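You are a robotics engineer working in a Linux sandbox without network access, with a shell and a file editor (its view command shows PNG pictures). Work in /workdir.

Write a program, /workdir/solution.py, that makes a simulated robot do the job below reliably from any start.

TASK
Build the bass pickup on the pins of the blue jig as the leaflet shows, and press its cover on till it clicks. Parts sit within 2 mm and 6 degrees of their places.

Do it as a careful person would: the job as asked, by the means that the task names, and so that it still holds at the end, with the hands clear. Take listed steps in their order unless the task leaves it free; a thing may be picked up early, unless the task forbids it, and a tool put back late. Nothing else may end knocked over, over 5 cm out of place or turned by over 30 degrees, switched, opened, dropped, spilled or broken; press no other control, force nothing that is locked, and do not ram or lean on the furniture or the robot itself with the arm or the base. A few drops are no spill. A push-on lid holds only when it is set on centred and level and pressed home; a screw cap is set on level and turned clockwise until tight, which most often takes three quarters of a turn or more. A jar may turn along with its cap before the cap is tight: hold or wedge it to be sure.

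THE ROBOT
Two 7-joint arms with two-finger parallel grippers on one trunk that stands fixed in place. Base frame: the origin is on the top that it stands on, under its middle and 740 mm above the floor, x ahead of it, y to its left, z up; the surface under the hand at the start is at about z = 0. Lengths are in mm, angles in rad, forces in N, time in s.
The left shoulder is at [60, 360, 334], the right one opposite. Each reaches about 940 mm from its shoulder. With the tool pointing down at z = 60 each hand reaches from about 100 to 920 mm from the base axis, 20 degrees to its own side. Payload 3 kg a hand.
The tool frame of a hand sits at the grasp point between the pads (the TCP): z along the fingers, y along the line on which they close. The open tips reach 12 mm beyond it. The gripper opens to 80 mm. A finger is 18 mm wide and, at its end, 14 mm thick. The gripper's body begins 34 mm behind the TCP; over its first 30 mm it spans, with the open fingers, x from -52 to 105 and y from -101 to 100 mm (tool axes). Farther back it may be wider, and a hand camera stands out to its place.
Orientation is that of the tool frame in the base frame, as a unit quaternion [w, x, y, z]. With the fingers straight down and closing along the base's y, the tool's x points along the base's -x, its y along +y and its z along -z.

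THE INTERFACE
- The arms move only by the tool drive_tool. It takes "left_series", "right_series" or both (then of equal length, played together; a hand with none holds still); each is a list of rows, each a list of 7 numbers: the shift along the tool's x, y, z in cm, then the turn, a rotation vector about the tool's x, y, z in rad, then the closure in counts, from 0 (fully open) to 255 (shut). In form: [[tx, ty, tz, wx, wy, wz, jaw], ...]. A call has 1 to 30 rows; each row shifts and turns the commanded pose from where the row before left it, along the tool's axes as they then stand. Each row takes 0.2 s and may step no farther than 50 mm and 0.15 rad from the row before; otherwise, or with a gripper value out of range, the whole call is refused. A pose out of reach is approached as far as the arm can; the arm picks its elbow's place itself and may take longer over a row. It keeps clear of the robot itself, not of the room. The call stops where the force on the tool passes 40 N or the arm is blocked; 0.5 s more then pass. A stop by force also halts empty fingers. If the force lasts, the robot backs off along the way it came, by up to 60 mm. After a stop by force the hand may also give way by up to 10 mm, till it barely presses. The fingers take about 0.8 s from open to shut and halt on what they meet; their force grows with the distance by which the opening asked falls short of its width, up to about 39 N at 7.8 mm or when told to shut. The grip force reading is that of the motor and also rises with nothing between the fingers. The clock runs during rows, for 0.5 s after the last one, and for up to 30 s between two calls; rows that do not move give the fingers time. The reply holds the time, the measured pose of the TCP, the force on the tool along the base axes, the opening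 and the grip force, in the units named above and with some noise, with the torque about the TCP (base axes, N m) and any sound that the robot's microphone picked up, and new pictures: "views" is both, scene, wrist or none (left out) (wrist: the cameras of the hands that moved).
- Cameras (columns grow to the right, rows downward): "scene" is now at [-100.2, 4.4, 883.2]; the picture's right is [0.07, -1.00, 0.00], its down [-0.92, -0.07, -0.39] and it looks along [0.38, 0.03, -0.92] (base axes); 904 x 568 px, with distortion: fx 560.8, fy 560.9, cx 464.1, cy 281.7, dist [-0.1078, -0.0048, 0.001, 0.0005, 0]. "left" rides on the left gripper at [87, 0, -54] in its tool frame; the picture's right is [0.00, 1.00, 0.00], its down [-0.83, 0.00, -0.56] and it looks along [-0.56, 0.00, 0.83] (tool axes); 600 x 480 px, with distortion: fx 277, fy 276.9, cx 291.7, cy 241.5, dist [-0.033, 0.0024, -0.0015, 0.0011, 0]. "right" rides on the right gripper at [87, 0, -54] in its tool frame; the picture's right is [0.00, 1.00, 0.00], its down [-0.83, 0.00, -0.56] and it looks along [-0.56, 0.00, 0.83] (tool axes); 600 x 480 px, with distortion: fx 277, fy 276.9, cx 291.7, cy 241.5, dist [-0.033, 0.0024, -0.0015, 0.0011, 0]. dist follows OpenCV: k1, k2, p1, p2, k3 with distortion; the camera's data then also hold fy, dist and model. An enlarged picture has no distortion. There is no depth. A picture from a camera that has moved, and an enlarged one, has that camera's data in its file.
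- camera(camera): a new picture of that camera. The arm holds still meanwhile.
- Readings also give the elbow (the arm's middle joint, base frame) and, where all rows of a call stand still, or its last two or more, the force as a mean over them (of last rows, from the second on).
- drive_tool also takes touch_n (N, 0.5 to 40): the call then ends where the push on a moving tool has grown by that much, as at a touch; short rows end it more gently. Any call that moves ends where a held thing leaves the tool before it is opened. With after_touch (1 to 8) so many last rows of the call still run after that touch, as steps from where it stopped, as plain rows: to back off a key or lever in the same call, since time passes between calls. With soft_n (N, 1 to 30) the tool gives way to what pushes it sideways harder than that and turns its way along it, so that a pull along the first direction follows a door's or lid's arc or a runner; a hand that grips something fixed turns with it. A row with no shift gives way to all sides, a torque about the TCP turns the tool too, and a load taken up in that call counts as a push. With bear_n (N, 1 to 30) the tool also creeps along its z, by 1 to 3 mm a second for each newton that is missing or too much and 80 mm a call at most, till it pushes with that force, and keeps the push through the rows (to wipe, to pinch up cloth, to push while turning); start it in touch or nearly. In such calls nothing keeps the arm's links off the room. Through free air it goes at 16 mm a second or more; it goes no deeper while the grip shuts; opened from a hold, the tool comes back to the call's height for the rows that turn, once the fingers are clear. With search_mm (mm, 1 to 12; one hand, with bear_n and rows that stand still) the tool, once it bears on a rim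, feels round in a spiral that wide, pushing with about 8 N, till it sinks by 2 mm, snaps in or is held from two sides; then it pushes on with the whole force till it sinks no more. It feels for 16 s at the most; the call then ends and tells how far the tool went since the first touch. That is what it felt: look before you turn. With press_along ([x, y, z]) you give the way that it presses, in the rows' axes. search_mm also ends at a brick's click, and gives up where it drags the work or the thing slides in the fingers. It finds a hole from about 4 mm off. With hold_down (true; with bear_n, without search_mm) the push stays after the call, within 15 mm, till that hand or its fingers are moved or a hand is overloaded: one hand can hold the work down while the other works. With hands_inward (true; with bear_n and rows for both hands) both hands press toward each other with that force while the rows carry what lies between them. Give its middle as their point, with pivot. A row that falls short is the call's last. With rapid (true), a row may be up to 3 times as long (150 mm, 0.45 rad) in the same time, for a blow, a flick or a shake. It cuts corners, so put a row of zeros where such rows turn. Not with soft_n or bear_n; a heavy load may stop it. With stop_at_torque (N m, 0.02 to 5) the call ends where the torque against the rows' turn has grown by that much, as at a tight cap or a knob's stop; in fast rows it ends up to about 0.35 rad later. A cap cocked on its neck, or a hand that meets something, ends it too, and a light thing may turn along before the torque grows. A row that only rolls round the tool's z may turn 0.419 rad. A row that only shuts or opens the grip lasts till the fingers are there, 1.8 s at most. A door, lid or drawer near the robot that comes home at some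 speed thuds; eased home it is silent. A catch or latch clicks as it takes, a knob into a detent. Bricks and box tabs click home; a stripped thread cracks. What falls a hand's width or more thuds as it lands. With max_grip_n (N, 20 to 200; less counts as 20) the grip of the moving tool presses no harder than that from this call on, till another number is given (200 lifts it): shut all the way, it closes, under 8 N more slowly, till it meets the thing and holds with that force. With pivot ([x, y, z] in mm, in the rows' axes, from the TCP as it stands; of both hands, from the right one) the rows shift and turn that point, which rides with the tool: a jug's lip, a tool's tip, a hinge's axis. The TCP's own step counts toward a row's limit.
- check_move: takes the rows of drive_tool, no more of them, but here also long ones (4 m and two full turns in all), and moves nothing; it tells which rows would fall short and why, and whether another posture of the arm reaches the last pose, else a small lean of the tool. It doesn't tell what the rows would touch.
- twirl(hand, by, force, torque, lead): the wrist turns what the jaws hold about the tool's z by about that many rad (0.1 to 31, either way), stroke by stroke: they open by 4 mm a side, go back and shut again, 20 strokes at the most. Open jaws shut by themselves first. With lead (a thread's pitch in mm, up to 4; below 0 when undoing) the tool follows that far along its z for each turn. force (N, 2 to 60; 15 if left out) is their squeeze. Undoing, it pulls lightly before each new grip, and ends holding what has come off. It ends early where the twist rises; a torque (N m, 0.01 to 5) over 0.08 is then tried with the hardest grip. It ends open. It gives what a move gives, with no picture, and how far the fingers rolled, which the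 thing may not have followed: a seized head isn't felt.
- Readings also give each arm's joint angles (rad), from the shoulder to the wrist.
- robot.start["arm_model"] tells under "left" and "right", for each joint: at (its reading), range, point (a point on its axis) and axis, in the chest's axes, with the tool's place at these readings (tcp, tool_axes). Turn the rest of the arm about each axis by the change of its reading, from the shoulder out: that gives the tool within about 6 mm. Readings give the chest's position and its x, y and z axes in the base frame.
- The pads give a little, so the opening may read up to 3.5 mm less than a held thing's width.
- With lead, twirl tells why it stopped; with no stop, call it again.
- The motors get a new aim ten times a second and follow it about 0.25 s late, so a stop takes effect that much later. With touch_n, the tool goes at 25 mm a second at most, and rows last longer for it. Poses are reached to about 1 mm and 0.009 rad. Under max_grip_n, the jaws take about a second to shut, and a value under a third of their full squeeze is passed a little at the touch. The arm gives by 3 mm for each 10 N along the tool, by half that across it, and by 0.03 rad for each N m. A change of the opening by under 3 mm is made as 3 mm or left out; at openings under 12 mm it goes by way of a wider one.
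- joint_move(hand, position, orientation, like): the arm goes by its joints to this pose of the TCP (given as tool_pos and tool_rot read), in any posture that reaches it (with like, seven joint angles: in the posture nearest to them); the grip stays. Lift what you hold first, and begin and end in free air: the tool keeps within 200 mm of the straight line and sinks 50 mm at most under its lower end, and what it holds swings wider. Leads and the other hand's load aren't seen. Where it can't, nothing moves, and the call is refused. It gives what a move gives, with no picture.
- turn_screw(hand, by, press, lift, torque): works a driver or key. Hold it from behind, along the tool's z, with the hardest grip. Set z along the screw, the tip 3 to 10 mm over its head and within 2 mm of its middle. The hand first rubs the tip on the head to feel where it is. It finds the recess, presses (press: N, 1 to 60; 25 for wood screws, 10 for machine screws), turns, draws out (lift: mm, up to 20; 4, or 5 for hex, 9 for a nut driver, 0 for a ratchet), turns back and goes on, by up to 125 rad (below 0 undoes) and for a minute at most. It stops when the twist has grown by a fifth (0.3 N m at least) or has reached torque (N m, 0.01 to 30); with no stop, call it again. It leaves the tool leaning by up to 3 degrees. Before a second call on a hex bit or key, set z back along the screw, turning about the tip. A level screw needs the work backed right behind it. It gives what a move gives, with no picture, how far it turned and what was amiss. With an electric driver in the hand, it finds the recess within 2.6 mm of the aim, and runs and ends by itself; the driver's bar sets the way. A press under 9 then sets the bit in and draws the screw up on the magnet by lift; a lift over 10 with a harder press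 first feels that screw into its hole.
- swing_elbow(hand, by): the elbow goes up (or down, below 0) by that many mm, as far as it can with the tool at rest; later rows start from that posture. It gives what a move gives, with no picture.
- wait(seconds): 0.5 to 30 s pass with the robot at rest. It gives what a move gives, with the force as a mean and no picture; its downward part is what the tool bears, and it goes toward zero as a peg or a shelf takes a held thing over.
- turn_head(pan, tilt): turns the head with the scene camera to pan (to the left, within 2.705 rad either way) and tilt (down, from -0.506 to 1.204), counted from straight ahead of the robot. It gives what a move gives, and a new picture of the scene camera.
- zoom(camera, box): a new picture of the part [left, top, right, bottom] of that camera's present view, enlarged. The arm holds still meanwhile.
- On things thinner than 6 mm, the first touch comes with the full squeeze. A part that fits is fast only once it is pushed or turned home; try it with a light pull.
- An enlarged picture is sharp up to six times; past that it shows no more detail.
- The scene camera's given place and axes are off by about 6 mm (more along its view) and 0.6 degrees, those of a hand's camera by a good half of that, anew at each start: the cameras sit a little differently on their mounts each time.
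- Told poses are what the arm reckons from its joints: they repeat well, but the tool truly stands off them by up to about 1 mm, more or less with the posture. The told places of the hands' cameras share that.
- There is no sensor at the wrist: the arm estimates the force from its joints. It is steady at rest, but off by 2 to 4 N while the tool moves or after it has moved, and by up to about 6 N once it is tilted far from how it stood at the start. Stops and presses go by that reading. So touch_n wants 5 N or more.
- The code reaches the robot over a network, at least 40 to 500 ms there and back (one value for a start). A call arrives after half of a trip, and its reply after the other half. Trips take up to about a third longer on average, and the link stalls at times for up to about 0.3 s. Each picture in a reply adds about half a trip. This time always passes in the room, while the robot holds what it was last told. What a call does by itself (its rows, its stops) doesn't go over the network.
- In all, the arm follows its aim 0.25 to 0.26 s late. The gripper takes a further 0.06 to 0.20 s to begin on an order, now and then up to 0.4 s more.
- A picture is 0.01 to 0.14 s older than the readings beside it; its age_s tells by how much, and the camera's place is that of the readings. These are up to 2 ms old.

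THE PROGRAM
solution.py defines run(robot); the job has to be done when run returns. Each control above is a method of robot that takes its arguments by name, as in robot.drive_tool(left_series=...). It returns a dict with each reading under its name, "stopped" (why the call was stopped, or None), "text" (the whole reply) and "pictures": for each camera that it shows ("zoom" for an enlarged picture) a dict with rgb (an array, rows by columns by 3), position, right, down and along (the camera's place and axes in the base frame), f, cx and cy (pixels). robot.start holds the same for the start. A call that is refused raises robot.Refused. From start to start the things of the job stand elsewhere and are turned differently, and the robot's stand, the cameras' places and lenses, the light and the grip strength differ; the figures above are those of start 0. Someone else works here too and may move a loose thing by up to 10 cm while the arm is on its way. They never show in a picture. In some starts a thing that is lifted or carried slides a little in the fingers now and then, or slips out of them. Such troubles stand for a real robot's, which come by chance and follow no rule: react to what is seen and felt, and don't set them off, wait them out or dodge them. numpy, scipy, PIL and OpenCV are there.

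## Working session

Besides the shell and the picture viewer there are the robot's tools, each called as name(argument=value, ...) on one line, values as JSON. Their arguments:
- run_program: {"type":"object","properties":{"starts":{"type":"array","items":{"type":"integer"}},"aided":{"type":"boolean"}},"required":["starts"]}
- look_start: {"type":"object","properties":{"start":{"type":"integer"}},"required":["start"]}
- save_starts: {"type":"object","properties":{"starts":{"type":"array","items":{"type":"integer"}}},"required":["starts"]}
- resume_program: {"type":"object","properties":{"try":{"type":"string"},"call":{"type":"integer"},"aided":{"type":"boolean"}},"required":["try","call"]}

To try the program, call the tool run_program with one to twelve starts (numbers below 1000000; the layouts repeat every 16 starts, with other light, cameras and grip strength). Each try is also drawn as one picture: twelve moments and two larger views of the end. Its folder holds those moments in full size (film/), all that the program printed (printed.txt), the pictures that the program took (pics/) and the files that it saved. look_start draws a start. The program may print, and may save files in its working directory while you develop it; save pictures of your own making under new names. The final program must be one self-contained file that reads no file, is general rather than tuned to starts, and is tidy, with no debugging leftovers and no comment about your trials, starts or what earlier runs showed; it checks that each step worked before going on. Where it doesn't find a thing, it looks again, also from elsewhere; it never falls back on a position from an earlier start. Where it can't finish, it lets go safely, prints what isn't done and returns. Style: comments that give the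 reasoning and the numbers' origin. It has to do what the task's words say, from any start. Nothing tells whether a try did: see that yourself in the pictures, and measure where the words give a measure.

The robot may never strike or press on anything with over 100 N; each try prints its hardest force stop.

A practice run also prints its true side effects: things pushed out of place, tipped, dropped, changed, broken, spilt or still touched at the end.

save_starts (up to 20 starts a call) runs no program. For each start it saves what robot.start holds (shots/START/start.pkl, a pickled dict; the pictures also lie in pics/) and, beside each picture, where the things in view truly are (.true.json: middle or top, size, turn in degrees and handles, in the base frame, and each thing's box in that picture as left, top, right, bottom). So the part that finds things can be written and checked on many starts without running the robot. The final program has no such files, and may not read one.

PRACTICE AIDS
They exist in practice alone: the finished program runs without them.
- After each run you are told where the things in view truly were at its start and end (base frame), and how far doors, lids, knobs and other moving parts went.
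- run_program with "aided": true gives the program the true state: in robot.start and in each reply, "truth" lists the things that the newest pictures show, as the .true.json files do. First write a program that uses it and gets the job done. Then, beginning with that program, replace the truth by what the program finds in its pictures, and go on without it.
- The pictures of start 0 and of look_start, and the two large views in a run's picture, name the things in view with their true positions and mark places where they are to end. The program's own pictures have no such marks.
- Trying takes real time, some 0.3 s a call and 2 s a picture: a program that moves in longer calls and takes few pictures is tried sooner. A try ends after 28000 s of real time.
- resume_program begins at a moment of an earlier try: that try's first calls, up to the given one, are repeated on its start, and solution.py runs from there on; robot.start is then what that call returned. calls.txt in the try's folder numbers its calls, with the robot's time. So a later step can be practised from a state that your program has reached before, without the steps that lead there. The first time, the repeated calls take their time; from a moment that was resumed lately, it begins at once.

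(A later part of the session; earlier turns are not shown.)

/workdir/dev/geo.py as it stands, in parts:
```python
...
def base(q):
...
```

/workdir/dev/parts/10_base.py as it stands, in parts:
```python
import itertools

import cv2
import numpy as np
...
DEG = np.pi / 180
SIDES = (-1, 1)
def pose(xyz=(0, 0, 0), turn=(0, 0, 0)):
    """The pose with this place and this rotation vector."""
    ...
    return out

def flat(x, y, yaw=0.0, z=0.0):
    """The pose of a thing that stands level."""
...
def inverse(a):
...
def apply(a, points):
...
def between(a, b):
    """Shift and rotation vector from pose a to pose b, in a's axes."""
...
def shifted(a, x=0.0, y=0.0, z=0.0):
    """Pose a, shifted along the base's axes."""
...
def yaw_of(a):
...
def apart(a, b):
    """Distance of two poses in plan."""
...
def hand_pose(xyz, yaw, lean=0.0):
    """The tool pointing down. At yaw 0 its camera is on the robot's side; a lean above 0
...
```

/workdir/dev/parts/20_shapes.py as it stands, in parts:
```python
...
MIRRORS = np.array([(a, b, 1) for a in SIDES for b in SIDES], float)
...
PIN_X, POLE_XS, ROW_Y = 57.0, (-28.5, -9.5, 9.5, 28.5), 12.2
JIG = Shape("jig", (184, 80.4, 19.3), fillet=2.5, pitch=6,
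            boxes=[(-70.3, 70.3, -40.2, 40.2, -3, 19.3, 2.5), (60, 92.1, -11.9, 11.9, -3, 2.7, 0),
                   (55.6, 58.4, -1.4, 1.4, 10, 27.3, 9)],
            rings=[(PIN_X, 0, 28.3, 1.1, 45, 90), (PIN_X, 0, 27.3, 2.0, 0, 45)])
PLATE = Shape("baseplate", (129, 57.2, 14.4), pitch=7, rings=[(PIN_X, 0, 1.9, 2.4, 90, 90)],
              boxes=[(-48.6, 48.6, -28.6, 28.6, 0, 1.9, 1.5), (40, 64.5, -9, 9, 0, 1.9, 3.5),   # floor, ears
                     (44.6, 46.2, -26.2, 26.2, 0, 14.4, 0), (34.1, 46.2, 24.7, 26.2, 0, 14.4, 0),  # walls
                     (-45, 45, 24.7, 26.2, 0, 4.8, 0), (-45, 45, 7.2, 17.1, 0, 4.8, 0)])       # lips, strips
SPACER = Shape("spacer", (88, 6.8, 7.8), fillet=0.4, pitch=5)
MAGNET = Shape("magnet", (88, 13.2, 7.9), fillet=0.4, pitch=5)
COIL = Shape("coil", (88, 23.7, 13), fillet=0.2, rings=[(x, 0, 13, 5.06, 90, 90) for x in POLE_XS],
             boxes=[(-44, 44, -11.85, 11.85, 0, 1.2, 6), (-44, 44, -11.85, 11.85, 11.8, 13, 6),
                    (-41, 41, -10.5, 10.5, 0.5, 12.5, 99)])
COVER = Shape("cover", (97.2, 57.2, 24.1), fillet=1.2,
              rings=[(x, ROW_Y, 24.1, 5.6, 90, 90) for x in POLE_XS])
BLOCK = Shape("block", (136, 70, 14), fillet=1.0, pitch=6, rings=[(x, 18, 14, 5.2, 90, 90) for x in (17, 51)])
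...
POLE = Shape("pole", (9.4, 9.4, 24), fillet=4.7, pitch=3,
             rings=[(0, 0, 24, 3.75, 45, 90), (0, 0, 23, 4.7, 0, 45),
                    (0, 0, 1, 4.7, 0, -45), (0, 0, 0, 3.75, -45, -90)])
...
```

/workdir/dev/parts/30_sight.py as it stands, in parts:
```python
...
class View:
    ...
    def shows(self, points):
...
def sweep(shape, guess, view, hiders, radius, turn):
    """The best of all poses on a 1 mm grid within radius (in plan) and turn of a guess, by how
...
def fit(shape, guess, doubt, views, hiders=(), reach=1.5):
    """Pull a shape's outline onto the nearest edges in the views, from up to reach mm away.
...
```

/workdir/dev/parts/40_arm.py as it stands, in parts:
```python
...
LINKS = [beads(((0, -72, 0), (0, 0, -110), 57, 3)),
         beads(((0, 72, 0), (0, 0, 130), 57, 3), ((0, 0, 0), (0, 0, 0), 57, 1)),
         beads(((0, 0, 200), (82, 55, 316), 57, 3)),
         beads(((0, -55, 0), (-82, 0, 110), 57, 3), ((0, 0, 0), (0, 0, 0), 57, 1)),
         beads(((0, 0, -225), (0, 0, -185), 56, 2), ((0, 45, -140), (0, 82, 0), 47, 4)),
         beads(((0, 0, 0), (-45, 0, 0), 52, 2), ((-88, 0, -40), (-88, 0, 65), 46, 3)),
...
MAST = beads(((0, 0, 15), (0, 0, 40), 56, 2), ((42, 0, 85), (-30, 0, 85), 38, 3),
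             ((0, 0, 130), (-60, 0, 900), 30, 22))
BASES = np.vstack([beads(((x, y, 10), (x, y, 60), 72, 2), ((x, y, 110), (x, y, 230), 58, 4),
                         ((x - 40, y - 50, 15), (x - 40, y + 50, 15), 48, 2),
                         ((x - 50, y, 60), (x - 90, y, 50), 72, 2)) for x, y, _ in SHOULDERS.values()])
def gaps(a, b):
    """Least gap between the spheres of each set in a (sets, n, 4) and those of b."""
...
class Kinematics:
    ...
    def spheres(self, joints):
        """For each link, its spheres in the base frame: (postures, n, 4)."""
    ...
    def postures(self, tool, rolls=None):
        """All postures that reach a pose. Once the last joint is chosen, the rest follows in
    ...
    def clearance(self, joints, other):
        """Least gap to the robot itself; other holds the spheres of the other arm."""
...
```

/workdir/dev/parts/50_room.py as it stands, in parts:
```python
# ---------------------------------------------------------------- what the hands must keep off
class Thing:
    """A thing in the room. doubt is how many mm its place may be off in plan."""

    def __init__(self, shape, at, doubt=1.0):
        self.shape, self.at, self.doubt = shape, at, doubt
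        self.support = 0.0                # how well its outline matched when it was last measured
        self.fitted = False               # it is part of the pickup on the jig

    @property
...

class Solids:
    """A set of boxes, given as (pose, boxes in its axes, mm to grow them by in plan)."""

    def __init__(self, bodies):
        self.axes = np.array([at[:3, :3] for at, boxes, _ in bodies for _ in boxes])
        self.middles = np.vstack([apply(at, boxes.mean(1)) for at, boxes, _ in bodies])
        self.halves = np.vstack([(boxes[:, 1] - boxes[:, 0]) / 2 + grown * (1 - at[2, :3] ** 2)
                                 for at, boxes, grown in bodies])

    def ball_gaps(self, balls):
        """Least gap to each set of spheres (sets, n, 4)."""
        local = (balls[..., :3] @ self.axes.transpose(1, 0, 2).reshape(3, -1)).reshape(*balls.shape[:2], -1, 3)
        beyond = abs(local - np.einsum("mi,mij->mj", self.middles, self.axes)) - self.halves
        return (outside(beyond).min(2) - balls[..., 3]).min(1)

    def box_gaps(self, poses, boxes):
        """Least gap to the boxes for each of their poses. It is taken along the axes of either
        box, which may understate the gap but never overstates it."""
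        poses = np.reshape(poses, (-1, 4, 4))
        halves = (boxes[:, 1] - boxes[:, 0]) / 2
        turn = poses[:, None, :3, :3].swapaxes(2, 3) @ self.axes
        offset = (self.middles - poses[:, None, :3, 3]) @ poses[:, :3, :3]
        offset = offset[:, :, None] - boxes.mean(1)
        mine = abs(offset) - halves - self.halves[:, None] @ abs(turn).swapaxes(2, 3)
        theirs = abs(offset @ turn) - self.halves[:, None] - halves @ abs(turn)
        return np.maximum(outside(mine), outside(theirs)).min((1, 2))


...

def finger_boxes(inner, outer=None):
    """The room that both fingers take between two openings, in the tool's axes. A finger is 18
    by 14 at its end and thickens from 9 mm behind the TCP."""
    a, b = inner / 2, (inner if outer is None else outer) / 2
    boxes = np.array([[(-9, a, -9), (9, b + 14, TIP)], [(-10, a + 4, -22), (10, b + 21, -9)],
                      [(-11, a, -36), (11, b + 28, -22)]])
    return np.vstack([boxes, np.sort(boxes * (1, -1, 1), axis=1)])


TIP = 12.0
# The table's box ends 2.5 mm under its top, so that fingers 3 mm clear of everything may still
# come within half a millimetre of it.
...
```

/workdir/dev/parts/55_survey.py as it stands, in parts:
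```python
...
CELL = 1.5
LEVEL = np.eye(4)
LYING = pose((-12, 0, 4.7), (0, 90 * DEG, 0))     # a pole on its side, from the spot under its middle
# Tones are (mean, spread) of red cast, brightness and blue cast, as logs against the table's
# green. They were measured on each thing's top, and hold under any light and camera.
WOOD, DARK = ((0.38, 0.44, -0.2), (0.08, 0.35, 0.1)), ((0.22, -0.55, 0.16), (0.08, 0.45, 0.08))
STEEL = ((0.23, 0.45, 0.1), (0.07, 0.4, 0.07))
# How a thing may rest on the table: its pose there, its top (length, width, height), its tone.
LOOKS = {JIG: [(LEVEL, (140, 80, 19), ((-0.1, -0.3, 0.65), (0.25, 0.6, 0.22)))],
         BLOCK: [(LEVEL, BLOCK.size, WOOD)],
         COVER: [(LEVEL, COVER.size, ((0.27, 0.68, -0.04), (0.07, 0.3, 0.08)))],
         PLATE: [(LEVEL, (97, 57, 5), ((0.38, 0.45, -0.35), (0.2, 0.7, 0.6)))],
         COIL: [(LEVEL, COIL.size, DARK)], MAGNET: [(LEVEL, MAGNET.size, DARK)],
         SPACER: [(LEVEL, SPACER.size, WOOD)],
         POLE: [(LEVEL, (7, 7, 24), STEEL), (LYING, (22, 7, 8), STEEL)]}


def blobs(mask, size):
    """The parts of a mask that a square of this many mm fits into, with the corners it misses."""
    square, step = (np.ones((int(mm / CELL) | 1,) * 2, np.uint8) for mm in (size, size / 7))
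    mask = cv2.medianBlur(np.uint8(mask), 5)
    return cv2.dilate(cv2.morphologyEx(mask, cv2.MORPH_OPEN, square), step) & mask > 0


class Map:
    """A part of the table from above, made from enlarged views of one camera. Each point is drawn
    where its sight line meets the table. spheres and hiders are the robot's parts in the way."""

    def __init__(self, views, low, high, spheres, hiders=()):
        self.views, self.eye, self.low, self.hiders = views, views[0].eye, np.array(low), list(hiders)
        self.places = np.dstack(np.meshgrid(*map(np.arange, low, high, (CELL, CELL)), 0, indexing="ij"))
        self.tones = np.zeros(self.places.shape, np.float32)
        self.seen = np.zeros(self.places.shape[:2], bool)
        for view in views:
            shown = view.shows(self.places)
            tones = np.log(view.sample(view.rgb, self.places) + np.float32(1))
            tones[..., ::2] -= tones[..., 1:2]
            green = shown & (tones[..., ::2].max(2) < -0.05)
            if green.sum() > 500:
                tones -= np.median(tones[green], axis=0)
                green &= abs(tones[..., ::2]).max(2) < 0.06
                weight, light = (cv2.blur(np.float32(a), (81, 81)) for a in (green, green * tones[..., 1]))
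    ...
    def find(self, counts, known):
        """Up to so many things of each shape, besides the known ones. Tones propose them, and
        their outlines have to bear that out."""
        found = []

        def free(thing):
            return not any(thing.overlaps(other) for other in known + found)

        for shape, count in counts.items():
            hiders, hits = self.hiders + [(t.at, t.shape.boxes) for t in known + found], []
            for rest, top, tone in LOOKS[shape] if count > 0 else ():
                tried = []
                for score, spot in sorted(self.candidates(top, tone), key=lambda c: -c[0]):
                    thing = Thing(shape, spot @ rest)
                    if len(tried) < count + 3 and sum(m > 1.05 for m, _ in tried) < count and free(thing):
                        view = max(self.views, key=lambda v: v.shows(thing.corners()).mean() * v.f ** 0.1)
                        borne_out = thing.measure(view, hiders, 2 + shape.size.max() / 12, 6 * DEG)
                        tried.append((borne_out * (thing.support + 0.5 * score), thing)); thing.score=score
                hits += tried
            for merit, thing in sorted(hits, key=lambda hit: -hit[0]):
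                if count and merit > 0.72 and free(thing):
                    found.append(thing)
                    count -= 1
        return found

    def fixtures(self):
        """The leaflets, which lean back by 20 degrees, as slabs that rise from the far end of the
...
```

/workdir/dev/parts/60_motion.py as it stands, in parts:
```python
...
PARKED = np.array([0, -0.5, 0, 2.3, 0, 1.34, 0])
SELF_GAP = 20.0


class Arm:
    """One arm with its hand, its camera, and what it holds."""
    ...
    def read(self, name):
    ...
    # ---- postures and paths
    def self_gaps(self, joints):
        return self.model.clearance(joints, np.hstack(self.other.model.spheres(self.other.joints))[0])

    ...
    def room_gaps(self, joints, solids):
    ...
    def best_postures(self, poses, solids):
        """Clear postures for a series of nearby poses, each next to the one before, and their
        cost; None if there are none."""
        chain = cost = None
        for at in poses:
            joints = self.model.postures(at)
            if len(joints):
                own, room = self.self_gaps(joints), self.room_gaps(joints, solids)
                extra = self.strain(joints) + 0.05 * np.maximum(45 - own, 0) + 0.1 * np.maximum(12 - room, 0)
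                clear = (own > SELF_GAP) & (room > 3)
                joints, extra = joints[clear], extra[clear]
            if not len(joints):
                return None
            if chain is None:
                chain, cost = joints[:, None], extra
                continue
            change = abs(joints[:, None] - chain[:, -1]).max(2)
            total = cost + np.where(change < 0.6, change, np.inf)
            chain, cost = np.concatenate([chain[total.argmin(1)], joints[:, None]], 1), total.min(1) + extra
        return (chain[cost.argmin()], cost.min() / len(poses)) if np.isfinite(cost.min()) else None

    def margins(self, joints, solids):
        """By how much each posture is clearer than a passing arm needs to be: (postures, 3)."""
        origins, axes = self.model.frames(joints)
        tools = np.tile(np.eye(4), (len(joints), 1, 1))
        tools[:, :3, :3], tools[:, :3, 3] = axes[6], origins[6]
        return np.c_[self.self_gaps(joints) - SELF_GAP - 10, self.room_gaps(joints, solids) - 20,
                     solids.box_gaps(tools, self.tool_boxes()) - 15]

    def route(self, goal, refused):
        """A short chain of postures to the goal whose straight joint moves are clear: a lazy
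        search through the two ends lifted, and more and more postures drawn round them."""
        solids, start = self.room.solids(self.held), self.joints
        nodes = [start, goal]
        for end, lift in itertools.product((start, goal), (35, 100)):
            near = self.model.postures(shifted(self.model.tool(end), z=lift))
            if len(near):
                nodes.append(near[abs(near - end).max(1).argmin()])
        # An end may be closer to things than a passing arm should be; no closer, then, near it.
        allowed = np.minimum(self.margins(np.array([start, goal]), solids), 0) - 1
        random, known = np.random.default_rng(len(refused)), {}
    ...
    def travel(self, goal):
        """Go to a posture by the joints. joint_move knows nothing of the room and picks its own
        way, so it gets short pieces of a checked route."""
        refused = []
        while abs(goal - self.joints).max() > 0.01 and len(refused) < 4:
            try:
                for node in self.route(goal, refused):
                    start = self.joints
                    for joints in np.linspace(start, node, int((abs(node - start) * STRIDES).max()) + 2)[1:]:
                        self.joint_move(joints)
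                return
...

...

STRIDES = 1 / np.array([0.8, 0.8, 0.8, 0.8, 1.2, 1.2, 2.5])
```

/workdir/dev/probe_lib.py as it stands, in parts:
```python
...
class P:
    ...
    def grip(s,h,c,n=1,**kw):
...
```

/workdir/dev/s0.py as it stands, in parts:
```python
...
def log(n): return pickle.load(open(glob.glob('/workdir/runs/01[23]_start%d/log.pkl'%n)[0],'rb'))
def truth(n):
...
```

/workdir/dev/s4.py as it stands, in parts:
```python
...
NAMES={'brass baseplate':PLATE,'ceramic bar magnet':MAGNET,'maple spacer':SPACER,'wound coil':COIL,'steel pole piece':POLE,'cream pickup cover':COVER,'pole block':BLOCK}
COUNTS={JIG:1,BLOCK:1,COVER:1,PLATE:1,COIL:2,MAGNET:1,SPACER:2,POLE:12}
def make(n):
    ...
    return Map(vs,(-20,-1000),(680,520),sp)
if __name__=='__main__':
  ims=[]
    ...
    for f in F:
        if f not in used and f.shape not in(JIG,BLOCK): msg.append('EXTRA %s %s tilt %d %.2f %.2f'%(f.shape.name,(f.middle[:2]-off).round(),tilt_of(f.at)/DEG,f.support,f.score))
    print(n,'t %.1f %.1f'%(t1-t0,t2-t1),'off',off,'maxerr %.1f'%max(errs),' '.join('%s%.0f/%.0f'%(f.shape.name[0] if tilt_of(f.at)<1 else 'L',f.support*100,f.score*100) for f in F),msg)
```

```bash
cd /workdir && python3 - <<'E'
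p='/workdir/dev/parts/55_survey.py'; s=open(p).read()
s=s.replace("; thing.score=score","").replace("if count and merit > 0.72 and free(thing):","if count and merit > (0.9 if thing.upright else 0.72) and free(thing):")
s=s.replace("((0.27, 0.68, -0.04), (0.07, 0.3, 0.08))","((0.27, 0.65, -0.01), (0.08, 0.35, 0.12))")
s=s.replace("LEVEL = np.eye(4)\nLYING = pose((-12, 0, 4.7), (0, 90 * DEG, 0))     # a pole on its side, from the spot under its middle\n","")
open(p,'w').write(s)

p='/workdir/dev/parts/50_room.py'; s=open(p).read()
a=s.index("class Thing:"); b=s.index("class Solids:")
s=s[:a]+'''LEVEL = np.eye(4)
LYING = pose((-12, 0, 4.7), (0, 90 * DEG, 0))     # a pole on its side, from the spot under its middle


class Thing:
    """A thing in the room."""

    def __init__(self, shape, at):
        self.shape, self.at = shape, at
        self.support = 0.0                # how well its outline matched when it was last measured
        self.exact = False                # a hand's camera has measured it from close by
        self.fitted = False               # it is the jig, or sits on it

    @property
    def middle(self):
        return apply(self.at, (0, 0, self.shape.size[2] / 2))

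    @property
    def upright(self):
        return self.at[2, 2] > 0.7

    @property
    def ground(self):
        """The level pose under its middle."""
        along = self.at[:3, 0 if self.upright else 2]
        return flat(*self.middle[:2], np.arctan2(along[1], along[0]), self.at[2, 3] * self.upright)

    def corners(self, at=None):
        box = self.shape.size * (MIRRORS / (2, 2, 1))
        return apply(self.at if at is None else at, np.vstack([box, box * (1, 1, 0)]))

    def overlaps(self, other):
        """Whether its middle lies on the other's ground; two cameras may differ by 10 mm on that."""
        gap = Solids([(other.at, other.shape.boxes, 0)]).ball_gaps(np.array([[[*self.middle[:2], 1, 0]]]))[0]
        return gap < (8 if other.shape is self.shape is POLE else 1.5)

    def measure(self, view, hiders, radius, turn):
        """Look for it within radius and turn, resting on the table as before. Whether it was found."""
        if self.shape is POLE:
            turn *= 0 if self.upright else 4
        plumb = abs(self.at[2, :3]) > 0.7
        doubt = np.r_[np.where(plumb, 0.5, 3), np.where(plumb, turn / DEG + 0.01, 0.15)]
        guess = sweep(self.shape, self.at, view, hiders, radius, turn)
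        at, self.support = fit(self.shape, guess, doubt, [view], hiders, 1.0)
        # The flanks of a lying pole mirror the table, so less of its outline shows.
        found = self.support > (0.55 if self.upright else 0.35)
        if found:
            self.at = at
        return found


'''+s[b:]
a=s.index("def finger_boxes"); b=s.index("TIP = 12.0")
s=s[:a]+'''def finger_boxes(inner, outer=None):
    """The room that both fingers take between two openings, in the tool's axes. A finger is 18
    by 14 at its end and thickens from 5 mm behind the TCP."""
    a, b = inner / 2, (inner if outer is None else outer) / 2
    boxes = np.array([[(-9, a, -5), (9, b + 14.5, TIP)], [(-9.5, a + 4, -14), (9.5, b + 19, -5)],
                      [(-10, a + 4, -24), (10, b + 23, -14)], [(-11, a, -36), (11, b + 28, -24)]])
    return np.vstack([boxes, np.sort(boxes * (1, -1, 1), axis=1)])


'''+s[b:]
a=s.index("# The table's box"); 
s=s[:a]+'''

def layer(top):
    """A solid that fills everything below this height."""
    return LEVEL, np.array([[(-2000, -2000, -500), (2000, 2000, top)]]), 0


class Room:
    """The things on the table, and the fixtures round them as (pose, boxes, mm they may be off)."""

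    def __init__(self):
        self.things, self.fixtures = [], []

    def loose(self, *shapes):
        return [t for t in self.things if t.shape in shapes and not t.fitted]

    def solids(self, *but, floor=-2.5):
        """The table is taken 2.5 mm low: unlike the things on it, its place is sure."""
        return Solids([layer(floor)] + self.fixtures + [(t.at, t.shape.boxes, 0) for t in self.things if t not in but])

    def hiders(self, *but):
        return [(t.at, t.shape.boxes) for t in self.things if t not in but]
'''
open(p,'w').write(s)

p='/workdir/dev/parts/10_base.py'; s=open(p).read()
s=s.replace("import itertools\n","import itertools\nfrom collections import namedtuple\n")
open(p,'w').write(s)

p='/workdir/dev/parts/60_motion.py'; s=open(p).read()
s=s.replace("solids, start = self.room.solids(self.held), self.joints","# Kept 15 mm over a floor at 15, the hand also clears parts that were moved unseen.\n        solids, start = self.room.solids(self.held, floor=15), self.joints")
s=s.replace('''                own, room = self.self_gaps(joints), self.room_gaps(joints, solids)
''','''                own = self.self_gaps(joints, PARKED)
                joints, own = joints[own > SELF_GAP], own[own > SELF_GAP]
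            if len(joints):
                room = self.room_gaps(joints, solids)
''').replace('''                clear = (own > SELF_GAP) & (room > 3)
                joints, extra = joints[clear], extra[clear]
''','''                joints, extra = joints[room > 3], extra[room > 3]
''').replace('''    def self_gaps(self, joints):
        return self.model.clearance(joints, np.hstack(self.other.model.spheres(self.other.joints))[0])''','''    def self_gaps(self, joints, other_joints):
        return self.model.clearance(joints, np.hstack(self.other.model.spheres(other_joints))[0])''').replace("self.self_gaps(joints) - SELF_GAP - 10,","self.self_gaps(joints, self.other.joints) - SELF_GAP - 10,\n                    ")
s=s.replace('''

STRIDES = 1 / np.array([0.8, 0.8, 0.8, 0.8, 1.2, 1.2, 2.5])''','').replace("SELF_GAP = 20.0\n","SELF_GAP = 20.0\n# The most that each joint turns in one joint_move (rad), so that it keeps to the checked route.\nSTRIDES = np.array([0.8, 0.8, 0.8, 0.8, 1.2, 1.2, 2.5])\n").replace("abs(node - start) * STRIDES","abs(node - start) / STRIDES")
open(p,'w').write(s)
E
cat > dev/parts/70_plan.py <<'E'
# ---------------------------------------------------------------- choosing how to take a part
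# Where a part goes: place is in the axes of the thing it sits on. Its underside is entry mm over
# that place when it can first meet a rim. On its way there the fingertips are tips mm over its
# underside, and no farther than reach mm from its middle.
Seat = namedtuple("Seat", "shape base place entry tips reach")
# How an arm gets at a thing: the tool's pose on it, the posture HOVER mm above that, the opening
# on the way down, and the pose that the thing is to be brought to.
Move = namedtuple("Move", "cost arm thing tool posture opening goal")
HOVER = 40.0
# The width that the pads meet, and where along a part they may. Only the baseplate's end posts
# are high enough to grip.
GRIPS = {PLATE: (52.4, (38, -38)), SPACER: (6.8, (0, 20, -20, 37, -37)),
         MAGNET: (13.2, (0, 20, -20, 35, -35)), COIL: (23.7, (0, 19, -19, 32, -32)),
         POLE: (9.4, (0, 3.5, -3.5, 5.5, -5.5)), COVER: (57.2, (0, 20, -20, 38, -38))}


def fingertips(ground, yaw, offset, tips, lean):
    """The tool's pose with the fingertips' lowest edge tips mm over a level pose, and offset mm
    from it on the side away from the camera. A leaning pad grips near its low corner."""
    corner = -np.clip(lean / (30 * DEG), -1, 1) * 6
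    height = tips + (9 - abs(corner)) * abs(np.sin(lean))
    return ground @ flat(0, 0, yaw) @ hand_pose((offset, 0, height), 0, lean) @ pose((-corner, 0, -TIP))


def hand_is_clear(tools, solids):
    """A quick test of the gripper's body alone against the room and the robot's fixed parts."""
    balls = np.array([np.c_[apply(tool, LINKS[6][:, :3]), LINKS[6][:, 3]] for tool in tools])
    return (solids.ball_gaps(balls) > 3) & (gaps(balls, np.vstack([MAST, BASES])) > SELF_GAP)


class Planner:
    """Finds the next move for a part: straight to its seat if an upright grip serves at both
    ends, else first to an open spot, carried or, where no grip fits, dragged."""

    def __init__(self, room, arms):
        self.room, self.arms = room, arms
        self.spots = np.zeros((0, 2))     # where the table was seen to be bare
        self.failed = []                  # tool poses at which something went wrong

    def failures_at(self, thing):
        return sum(np.hypot(*(tool[:2, 3] - thing.middle[:2])) < 10 + thing.shape.size[0] / 2 for tool in self.failed)

    def grips(self, thing, tips, offsets, leans):
        """(bias, tool pose, opening) for the grips that have room, best first."""
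        width = GRIPS[thing.shape][0]
        yaws = np.arange(0, 360, 22.5 if thing.shape is POLE and thing.upright else 180) * DEG
        ways = list(itertools.product(yaws, offsets, leans))
        tools = [fingertips(thing.ground, yaw, offset, tips, lean) for yaw, offset, lean in ways]
        solids, found = self.room.solids(thing), []
        for (_, offset, lean), tool, clear in zip(ways, tools, hand_is_clear(tools, solids)):
            # The fingers come down at least 1.5 mm wide of each side, and up to 4 mm.
            gap = clear and solids.box_gaps([shifted(tool, z=z) for z in (0, 10, 20)], finger_boxes(width, width + 3)).min()
            if gap > 1.2:
                # A part that reaches toward the camera is seen better.
                bias = (3 * abs(offset) - offset) / thing.shape.size[0] / 3 + abs(lean) + 0.2 * max(5 - gap, 0)
                found.append((bias + self.penalty(tool), tool, width + 3 + min(2 * (gap - 1.2), 5)))
        return sorted(found, key=lambda grip: grip[0])

    def penalty(self, tool):
        return 2 * sum(apart(tool, failed) < 10 and np.linalg.norm(between(tool, failed)[3:]) < 0.5
                       for failed in self.failed)

    def reach(self, arm, tool, solids, above=HOVER):
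        """The posture above a tool pose from which the arm gets down to it, and its cost."""
        found = arm.best_postures([tool, shifted(tool, z=above)], solids)
        return (found[0][1], found[1]) if found else (None, np.inf)

    def best_move(self, thing, grips, goals, tries=60):
        """The cheapest move by any arm. goals(arm, hold, posture) gives a cost and a pose for the
        thing when it is held so."""
        solids, best = self.room.solids(thing), Move(np.inf, *[None] * 6)
        for bias, tool, opening in grips[:tries]:
            for arm in self.arms:
                if bias + 0.6 < best.cost:
                    posture, cost = self.reach(arm, tool, solids)
                    if posture is not None and bias + cost < best.cost:
                        extra, goal = goals(arm, inverse(tool) @ thing.at, posture)
                        cost += bias + extra + 0.25 * min(abs(posture - arm.joints).max(), 2) + 0.3 * arm.parked
                        best = min(best, Move(cost, arm, thing, tool, posture, opening, goal), key=lambda m: m.cost)
        return best if best.arm else None

    def to_seat(self, thing, seat):
        solids, known = self.room.solids(thing), {}

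        def goals(arm, hold, posture):
            # Any part fits either way round, and a pole also with any turn about its axis.
            spin_in_hand = yaw_of(hand_pose((0, 0, 0), 0) @ hold) * (thing.shape is POLE)
            ways = []
            for yaw in (0, np.pi):
                goal = seat.base.at @ pose(seat.place) @ flat(0, 0, yaw + spin_in_hand)
                tool = shifted(goal @ inverse(hold), z=seat.entry / 2)
                key = arm, *np.round(tool[:3], 1).ravel()
                if key not in known:
                    known[key] = self.reach(arm, tool, solids)
                above, cost = known[key]
                if above is not None:
                    ways.append((1.5 * cost + 0.1 * abs(above - posture).max(), goal))
            return min(ways, key=lambda way: way[0], default=(np.inf, None))

        offsets = [offset for offset in GRIPS[thing.shape][1] if abs(offset) <= seat.reach]
        return self.best_move(thing, self.grips(thing, seat.tips, offsets, [0]), goals) if thing.upright else None

    def set_down(self, arm, thing, hold, posture, rest):
        """Cost and pose of the best open spot for a held thing, resting there as given."""
        solids, radius = self.room.solids(thing), thing.shape.size.max() / 2
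        # There has to be room for a hand round it, and for a leaning one if it lies on its side.
        room = self.room.solids(thing, floor=-200).ball_gaps(np.c_[self.spots, np.tile((5, radius), (len(self.spots), 1))][:, None])
        awkward = np.hypot(*(self.spots - (330, 0.3 * arm.model.shoulder[1])).T) + np.maximum(self.spots[:, 0] - 350, 0)
        order = np.argsort(awkward + 6 * np.maximum((40 if rest[2, 2] > 0.7 else 90) - room, 0))
        for spot in self.spots[order[room[order] > 20]][:8]:
            ways = []
            for yaw in np.arange(0, 360, 45) * DEG:
                goal = flat(*spot, yaw) @ rest
                above, cost = self.reach(arm, goal @ inverse(hold), solids)
                if above is not None:
                    ways.append((cost + 0.1 * abs(above - posture).max(), goal))
            if ways:
                return min(ways, key=lambda way: way[0])
        return np.inf, None

    def carried(self, thing, tips, leans, rest):
        """A move by any grip to an open spot. The spot is only sought for grips that can be reached."""
        grips = self.grips(thing, tips, GRIPS[thing.shape][1], np.array(leans) * DEG)
        return self.best_move(thing, grips, lambda arm, hold, posture: self.set_down(arm, thing, hold, posture, rest), 150)

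    def to_open_spot(self, thing):
        if thing.upright:
            return self.carried(thing, 8 if thing.shape is POLE else 3.5, (0, 15, -15, 30, -28, 45), LEVEL)
        return self.carried(thing, 1.5, (0, 15, -15, 30), LYING)
E
cat > dev/s5.py <<'E'
__n=__name__; __name__='x'
exec(open('/workdir/dev/s4.py').read())
import os
class FakeRobot:
    def __init__(s,rd): s.start=rd
def world(n):
    f='/workdir/dev/cache%d.pkl'%n
    if not os.path.exists(f):
        M=make(n); F=M.find({**COUNTS,POLE:8},[]); T=[t for t in truth(n) if t['name'] in NAMES]
        off=np.median([min((f.middle[:2]-t['centre'][:2] for t in T if NAMES[t['name']] is f.shape),key=np.linalg.norm) for f in F if f.shape not in(JIG,BLOCK,POLE)],0)
        D=flat(*-off); things=[]
        for t in T: things.append((NAMES[t['name']].name,flat(*t['centre'][:2],t['yaw']*DEG)@(LYING if t['tilt']>45 else LEVEL)))
        for t in F:
            t.at=D@t.at
            if not t.upright and t.support>.43 and t.middle[0]>20 and abs(t.middle[1])<380:
                for i,(nm,a) in enumerate(things):
                    if nm=='pole' and np.hypot(*(Thing(POLE,a).middle-t.middle)[:2])<10: things[i]=('pole',flat(*Thing(POLE,a).middle[:2],yaw_of(t.ground))@LYING)
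            if t.upright and t.support>.6 and abs(t.middle[1])<450 and not any(nm==t.shape.name and np.hypot(*(Thing(t.shape,a).middle-t.middle)[:2])<12 for nm,a in things) and not (t.shape is POLE and t.middle[1]>300): things.append((t.shape.name,flat(*t.at[:2,3],yaw_of(t.at))))
        if not any(nm=='block' for nm,_ in things): things.append(('block',flat(F[0].at[0,3]-90,F[0].at[1,3]-160,np.pi/2)))
        fx=[(D@a,b,d) for a,b,d in M.fixtures()]
        ok=cv2.erode(np.uint8(M.bare),np.ones((15,15)))[::16,::16]>0
        pickle.dump((things,fx,M.places[::16,::16][ok][:,:2]-off,log(n)['rd']),open(f,'wb'))
    things,fx,spots,rd=pickle.load(open(f,'rb'))
    SH={s.name:s for s in COUNTS}
    room=Room(); room.fixtures=fx; room.things=[Thing(SH[nm],a) for nm,a in things]
    arms=[Arm(FakeRobot(rd),s,room,dict(rd)) for s in('left','right')]; arms[0].other,arms[1].other=arms[1],arms[0]
    P=Planner(room,arms); P.spots=spots
    return room,arms,P
Arm.parked=True
def seats(jig):
    plate=yield Seat(PLATE,jig,(0,0,19.3),9,4,38)
    for s in SIDES: yield Seat(SPACER,plate,(0,s*20.95,1.9),12.5,3.6,20)
    yield Seat(MAGNET,plate,(0,0,1.9),12.5,5,20)
    c1=yield Seat(COIL,plate,(0,-12.2,9.8),4.6,6,19)
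    c2=yield Seat(COIL,plate,(0,12.2,9.8),13,10,19)
    for c in(c1,c2):
        for x in POLE_XS: yield Seat(POLE,c,(x,0,-5),18,17,5.5)
    yield Seat(COVER,plate,(0,0,1.9),27,8,0)
def lean_of(T): return np.arcsin(T[2,0])/DEG
if __n=='__main__':
  for n in map(int,sys.argv[1:]):
    room,arms,P=world(n); jig=room.loose(JIG)[0]; jig.fitted=True; g=seats(jig); th=None; out=[]; T0=time.time()
    while True:
        try: seat=g.send(th)
        except StopIteration: break
        things=sorted(room.loose(seat.shape),key=lambda t:apart(t.at,jig.at))
        if not things: out.append('none'); continue
        t0=time.time(); m=next(filter(None,(P.to_seat(t,seat) for t in things)),None)
        th=m.thing if m else things[0]
        if m: out.append('%s%s%.1f'%(seat.shape.name[0],m.arm.side[0].upper(),m.cost))
        else:
            m=P.to_open_spot(th)
            out.append('\n     <%s %s %s: %s %.0fs>'%(seat.shape.name,th.middle[:2].round(),'' if th.upright else 'LYING','SHIFT %s lean %.0f cost %.1f to %s'%(m.arm.side,lean_of(m.tool),m.cost,m.goal[:2,3].round()) if m else 'STUCK',time.time()-t0))
        th.at=seat.base.at@pose(seat.place); th.fitted=True
    print(n%16,'%.0fs'%(time.time()-T0),*out,flush=True)
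E
sed -i "s/f.support\*100,f.score\*100/f.support*100,0/; s/f.support,f.score/f.support,0/" dev/s4.py
export OMP_NUM_THREADS=1 OPENBLAS_NUM_THREADS=1; (timeout 550 python3 dev/s5.py $(seq 16 23) > /tmp/o1 2>&1 & timeout 550 python3 dev/s5.py $(seq 24 31) >/tmp/o2 2>&1; wait; cat /tmp/o1 /tmp/o2)
```

```text
0 22s bR1.4 sL1.1 sR1.1 
     <magnet [ 493. -178.] : STUCK 0s> cL1.8 cR1.2 pR1.0 pR1.0 pL1.6 pL1.1 pR1.2 pL3.5 
     <pole [294. -34.] : STUCK 0s> 
     <pole [  78. -246.] : SHIFT left lean -28 cost 3.6 to [333. 135.] 4s> cL1.1
1 20s bR1.5 sL1.2 
     <spacer [ 510. -105.] : STUCK 0s> mR1.1 cR1.1 cL2.6 pR1.1 pL1.3 pL1.2 pL1.1 pL1.2 pL2.4 pR1.0 pL1.5 
     <cover [462. 162.] : STUCK 0s>
2 16s bL2.3 sL1.2 sL1.3 mR1.3 cL1.2 cR1.5 pL1.2 pL1.1 pL1.2 pL1.4 pL1.9 pL3.3 pL1.3 none cR2.2
3 48s bR1.6 sL1.2 sL1.3 mR1.3 cR1.3 cR1.5 pL1.6 pL1.5 pL1.1 pR1.4 pL1.3 pL1.4 
     <pole [126. -32.] : SHIFT left lean -28 cost 2.5 to [326.  92.] 10s> 
     <pole [ 373. -219.] LYING: SHIFT right lean 30 cost 2.0 to [ 362. -244.] 21s> cL1.4
4 21s bL1.4 sL1.2 sL1.3 
     <magnet [ 490. -251.] : STUCK 0s> cL1.2 
     <coil [461. 147.] : STUCK 0s> pL1.2 pL1.0 pR1.1 pL1.7 pL1.2 pL1.2 pR5.7 pR4.8 
     <cover [ 257. -136.] : SHIFT left lean -0 cost 1.4 to [336.  97.] 1s>
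5 22s bR1.4 sR1.0 
     <spacer [ 457. -216.] : SHIFT left lean 15 cost 2.7 to [252. 145.] 2s> mL1.3 cL2.6 cR1.2 pR1.1 pL1.1 pL1.2 pL1.6 pR1.1 pL1.1 pL2.4 pL3.6 cL1.1
6 16s bL1.6 sR3.8 sR5.0 mR9.3 cR5.3 cL1.6 pR8.1 pR8.6 pR5.7 pR5.7 pR6.0 pR5.7 
     <pole [ 149. -413.] : STUCK 0s> 
     <pole [ 539. -664.] : SHIFT right lean 45 cost 2.8 to [ 310. -118.] 2s> 
     <cover [ 476. -203.] : STUCK 0s>
7 23s bR1.4 sL1.1 
     <spacer [ 488. -123.] : STUCK 0s> 
     <magnet [ 481. -236.] : SHIFT right lean 45 cost 3.3 to [ 375. -244.] 0s> cL1.0 cL2.5 pL1.1 pL1.1 pL1.1 pR1.1 pL1.1 pL1.7 pL2.6 pL2.6 cR1.2
8 25s bR1.4 sR1.6 
     <spacer [ 459. -272.] : SHIFT right lean -0 cost 1.8 to [210. -18.] 4s> mL3.7 cL1.1 cL1.2 pL1.2 pL1.1 pL1.2 pL1.2 pL1.2 pL1.3 
     <pole [ 294. -157.] : STUCK 0s> 
     <pole [ 123. -105.] LYING: SHIFT left lean 30 cost 3.7 to [274.  87.] 2s> 
     <cover [474.  37.] : STUCK 0s>
9 15s bR1.6 sR1.1 
     <spacer [ 494. -172.] : STUCK 0s> mL1.3 cL1.4 cL1.1 pL2.2 pR1.5 pL1.0 pL1.1 pL1.2 pL1.2 pR4.2 pL3.6 cR1.2
10 36s bR1.4 sL1.2 
     <spacer [ 481. -177.] : STUCK 0s> mL4.1 cL1.1 cR1.1 pR1.1 pL1.1 pL1.8 pL1.2 pL1.2 pR1.0 
     <pole [111. -46.] : SHIFT left lean 45 cost 3.0 to [315. 141.] 10s> 
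     <pole [ 149. -258.] : SHIFT left lean -15 cost 2.3 to [315. 141.] 10s> cR1.1
11 23s bR1.8 sL1.5 sL1.3 
     <magnet [  71. -124.] : SHIFT left lean 30 cost 3.6 to [175. 157.] 0s> cR1.2 cR1.2 pL2.0 pR1.6 pL1.2 pR1.1 pL1.8 pL1.2 pL1.7 pR1.5 
     <cover [403. -12.] : STUCK 0s>
12 29s bL1.5 sR4.8 sR5.1 mL1.2 cL1.5 cL1.2 pR6.8 pL1.3 pL3.9 pR7.1 
     <pole [ 426. -169.] LYING: SHIFT right lean 15 cost 1.6 to [ 270. -119.] 17s> none none none cL1.1
13 22s bL1.4 sL1.3 sL1.3 
     <magnet [ 55. -94.] : SHIFT right lean -0 cost 4.9 to [322.  82.] 0s> cL1.2 cL1.6 pL1.3 pL1.5 pL1.2 pL1.8 pL2.8 pL1.7 
     <pole [ 294. -339.] LYING: SHIFT left lean -0 cost 1.6 to [334.  82.] 7s> 
     <pole [  40. -114.] LYING: STUCK 0s> cL2.9
14 18s bR1.5 sR1.0 sL1.2 mL2.4 cL1.1 cR1.2 pR1.0 pR1.1 pR1.5 pL1.1 pR1.0 pL1.2 pL4.3 pL1.3 cR1.2
15 31s bR1.5 sL1.1 
     <spacer [473. -43.] : STUCK 0s> mL2.9 cL1.0 cR1.2 pR1.3 pL2.0 pR1.1 pL1.1 pL1.2 pL1.5 pL1.7 
     <pole [131.  16.] : SHIFT right lean -28 cost 2.7 to [ 331. -110.] 15s> cL1.1
```

```bash
cd /workdir && cat > /tmp/a.py <<'E'
__name__='x'
exec(open('/workdir/dev/s5.py').read())
for n,xy in ((22,(149,-413)),(29,(40,-114)),(22,(159,-475))):
    room,arms,P=world(n); th=min(room.things,key=lambda t:np.hypot(*(t.middle[:2]-xy))); print(n,th.shape.name,th.middle,yaw_of(th.ground)/DEG)
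    room.things=[t for t in room.things if t.shape in(JIG,BLOCK)]; sol=room.solids(); res=[]
    yaws=np.arange(0,360,15) if th.shape is POLE else (0,180)
    for yaw,lean,off in itertools.product(yaws,(-35,-28,-15,0,15,30,45,52,58),(-5,5) if th.shape is POLE else GRIPS[MAGNET][1]):
        T=fingertips(th.ground,yaw*DEG,off,16 if th.upright and th.shape is POLE else 2.5,lean*DEG)
        for a in arms:
            q=a.model.postures(T)
            if len(q):
                own=a.self_gaps(q,PARKED); i=np.argsort(-own)[:20]; q=q[i]; own=own[i]; ok=a.room_gaps(q,sol)>2
                if ok.any(): res.append((own[ok][0],a.side,yaw,lean,off,q[ok][0]))
    res.sort(key=lambda r:-r[0])
    for r in res[:8]: print('   %.0f'%r[0],*r[1:])
print(arms[1].model.limits)
E
time python3 /tmp/a.py; ls runs/; sed -n 1,12p runs/009_start0/printed.txt | cut -c1-400
```

```text
22 pole [ 149. -413.   12.] -144.0
   41 right 120 58 5 [ 2.04 -0.41 -2.65  2.84 -0.35  1.    0.24]
   41 right 105 58 5 [-0.95  0.36  0.26  2.85 -0.09  0.95  0.11]
   40 right 135 58 5 [-2.11 -0.77  2.23  2.82  0.7   1.16 -0.68]
   40 right 90 58 5 [-0.78  0.35  0.01  2.87  0.18  0.94 -0.01]
   38 right 150 58 5 [ 2.15 -0.46 -2.51  2.85 -0.66  1.08  0.32]
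   38 right 75 58 5 [ 1.28 -0.49 -2.46  2.89 -0.24  0.91  0.39]
   31 right 120 58 -5 [-0.15  0.36 -0.25  2.88  0.09  0.93 -0.11]
   31 right 105 58 -5 [-2.24 -1.    2.14  2.79  1.    1.48 -0.76]
29 pole [  40.  -114.     4.7] 16.46383336685401
   47 right 120 -28 -5 [ 0.68  0.34  0.74  2.87  2.48  0.31 -3.51]
   47 left 120 -28 -5 [ 0.37  1.17  1.09  2.11 -0.86  1.04 -1.88]
   46 right 105 -28 5 [-1.91 -0.24 -2.81  2.9   2.69  0.44 -3.28]
   45 right 105 -28 -5 [ 1.35  0.22  0.2   2.93  2.65  0.47 -3.23]
   42 right 315 45 5 [-0.16  1.    1.06  2.76  2.1  -0.1  -0.84]
   42 left 315 45 5 [-2.76 -1.13 -2.16  2.06 -0.41  0.99  1.13]
   42 left 300 45 -5 [-2.43 -0.91 -2.4   1.99 -0.12  1.09  0.77]
   42 right 300 45 -5 [ 0.59  0.36  0.62  2.95  2.17  0.65 -0.29]
22 magnet [ 159.   -475.      3.95] 180.0
   93 right 180 52 35 [ 1.86 -0.53 -2.44  2.73 -0.81  1.13  0.29]
   82 right 180 45 35 [-2.41 -0.57  2.29  2.86  0.39  0.75 -0.63]
   78 right 180 52 20 [-0.75  0.38  0.24  2.79 -0.59  0.93  0.11]
   72 right 180 45 20 [ 0.82  0.63 -0.89  2.89  0.53  0.75 -0.73]
   60 right 180 30 35 [-1.77 -1.14  2.07  2.92  1.38  1.14 -1.27]
   59 right 180 52 0 [-2.37 -0.68  2.3   2.86  0.47  0.83 -0.69]
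   56 right 0 -15 -35 [-0.59  0.46  0.28  2.75  2.32 -0.28  0.51]
   52 right 180 30 20 [-0.47  0.63  0.13  2.57  2.61 -0.51 -2.95]
[[-2.86 -1.73 -2.86  0.1  -2.86 -0.58 -3.65]
 [ 2.86  1.73  2.86  3.04  2.86  3.12  2.08]]
002_start0
003_start0
004_start0
005_start0
006_start0
007_start0
008_start0
009_start0
010_start0
011_start0
012_start16
012_start17
012_start18
012_start19
012_start20
012_start21
012_start22
012_start23
013_start24
013_start25
013_start26
013_start27
013_start28
013_start29
013_start30
013_start31
  jm left dq 0.01 err [-0.38  0.62 -0.01] t 1.7 None
  jm right dq 0.02 err [-0.18 -0.02  0.39] t 1.7 None
time: 3.4
left_tool_pos: [443.9, 478.9, 437.0]
left_tool_rot: [0.0, 0.0, 1.0, 0.001]
left_force: [0.0, 0.8, 1.5]
left_ft_torque: [-0.16, -0.05, -0.12]
left_gripper_width: 80.2
left_finger_force: 0.0
left_joint angles: [-0.284, -0.499, -0.012, 2.3, -0.007, 1.34, -0.293]
left_elbow: [-16.0, 338.9, 651
[78, 246] right -45 45 clear [21.64 43.39] [ 0.61  1.    0.94  2.08  1.02 -0.01  0.89] [0.5  0.81 0.96 2.21 1.07 0.09 0.89]
real	0m9.986s
user	0m9.539s
sys	0m0.553s
```

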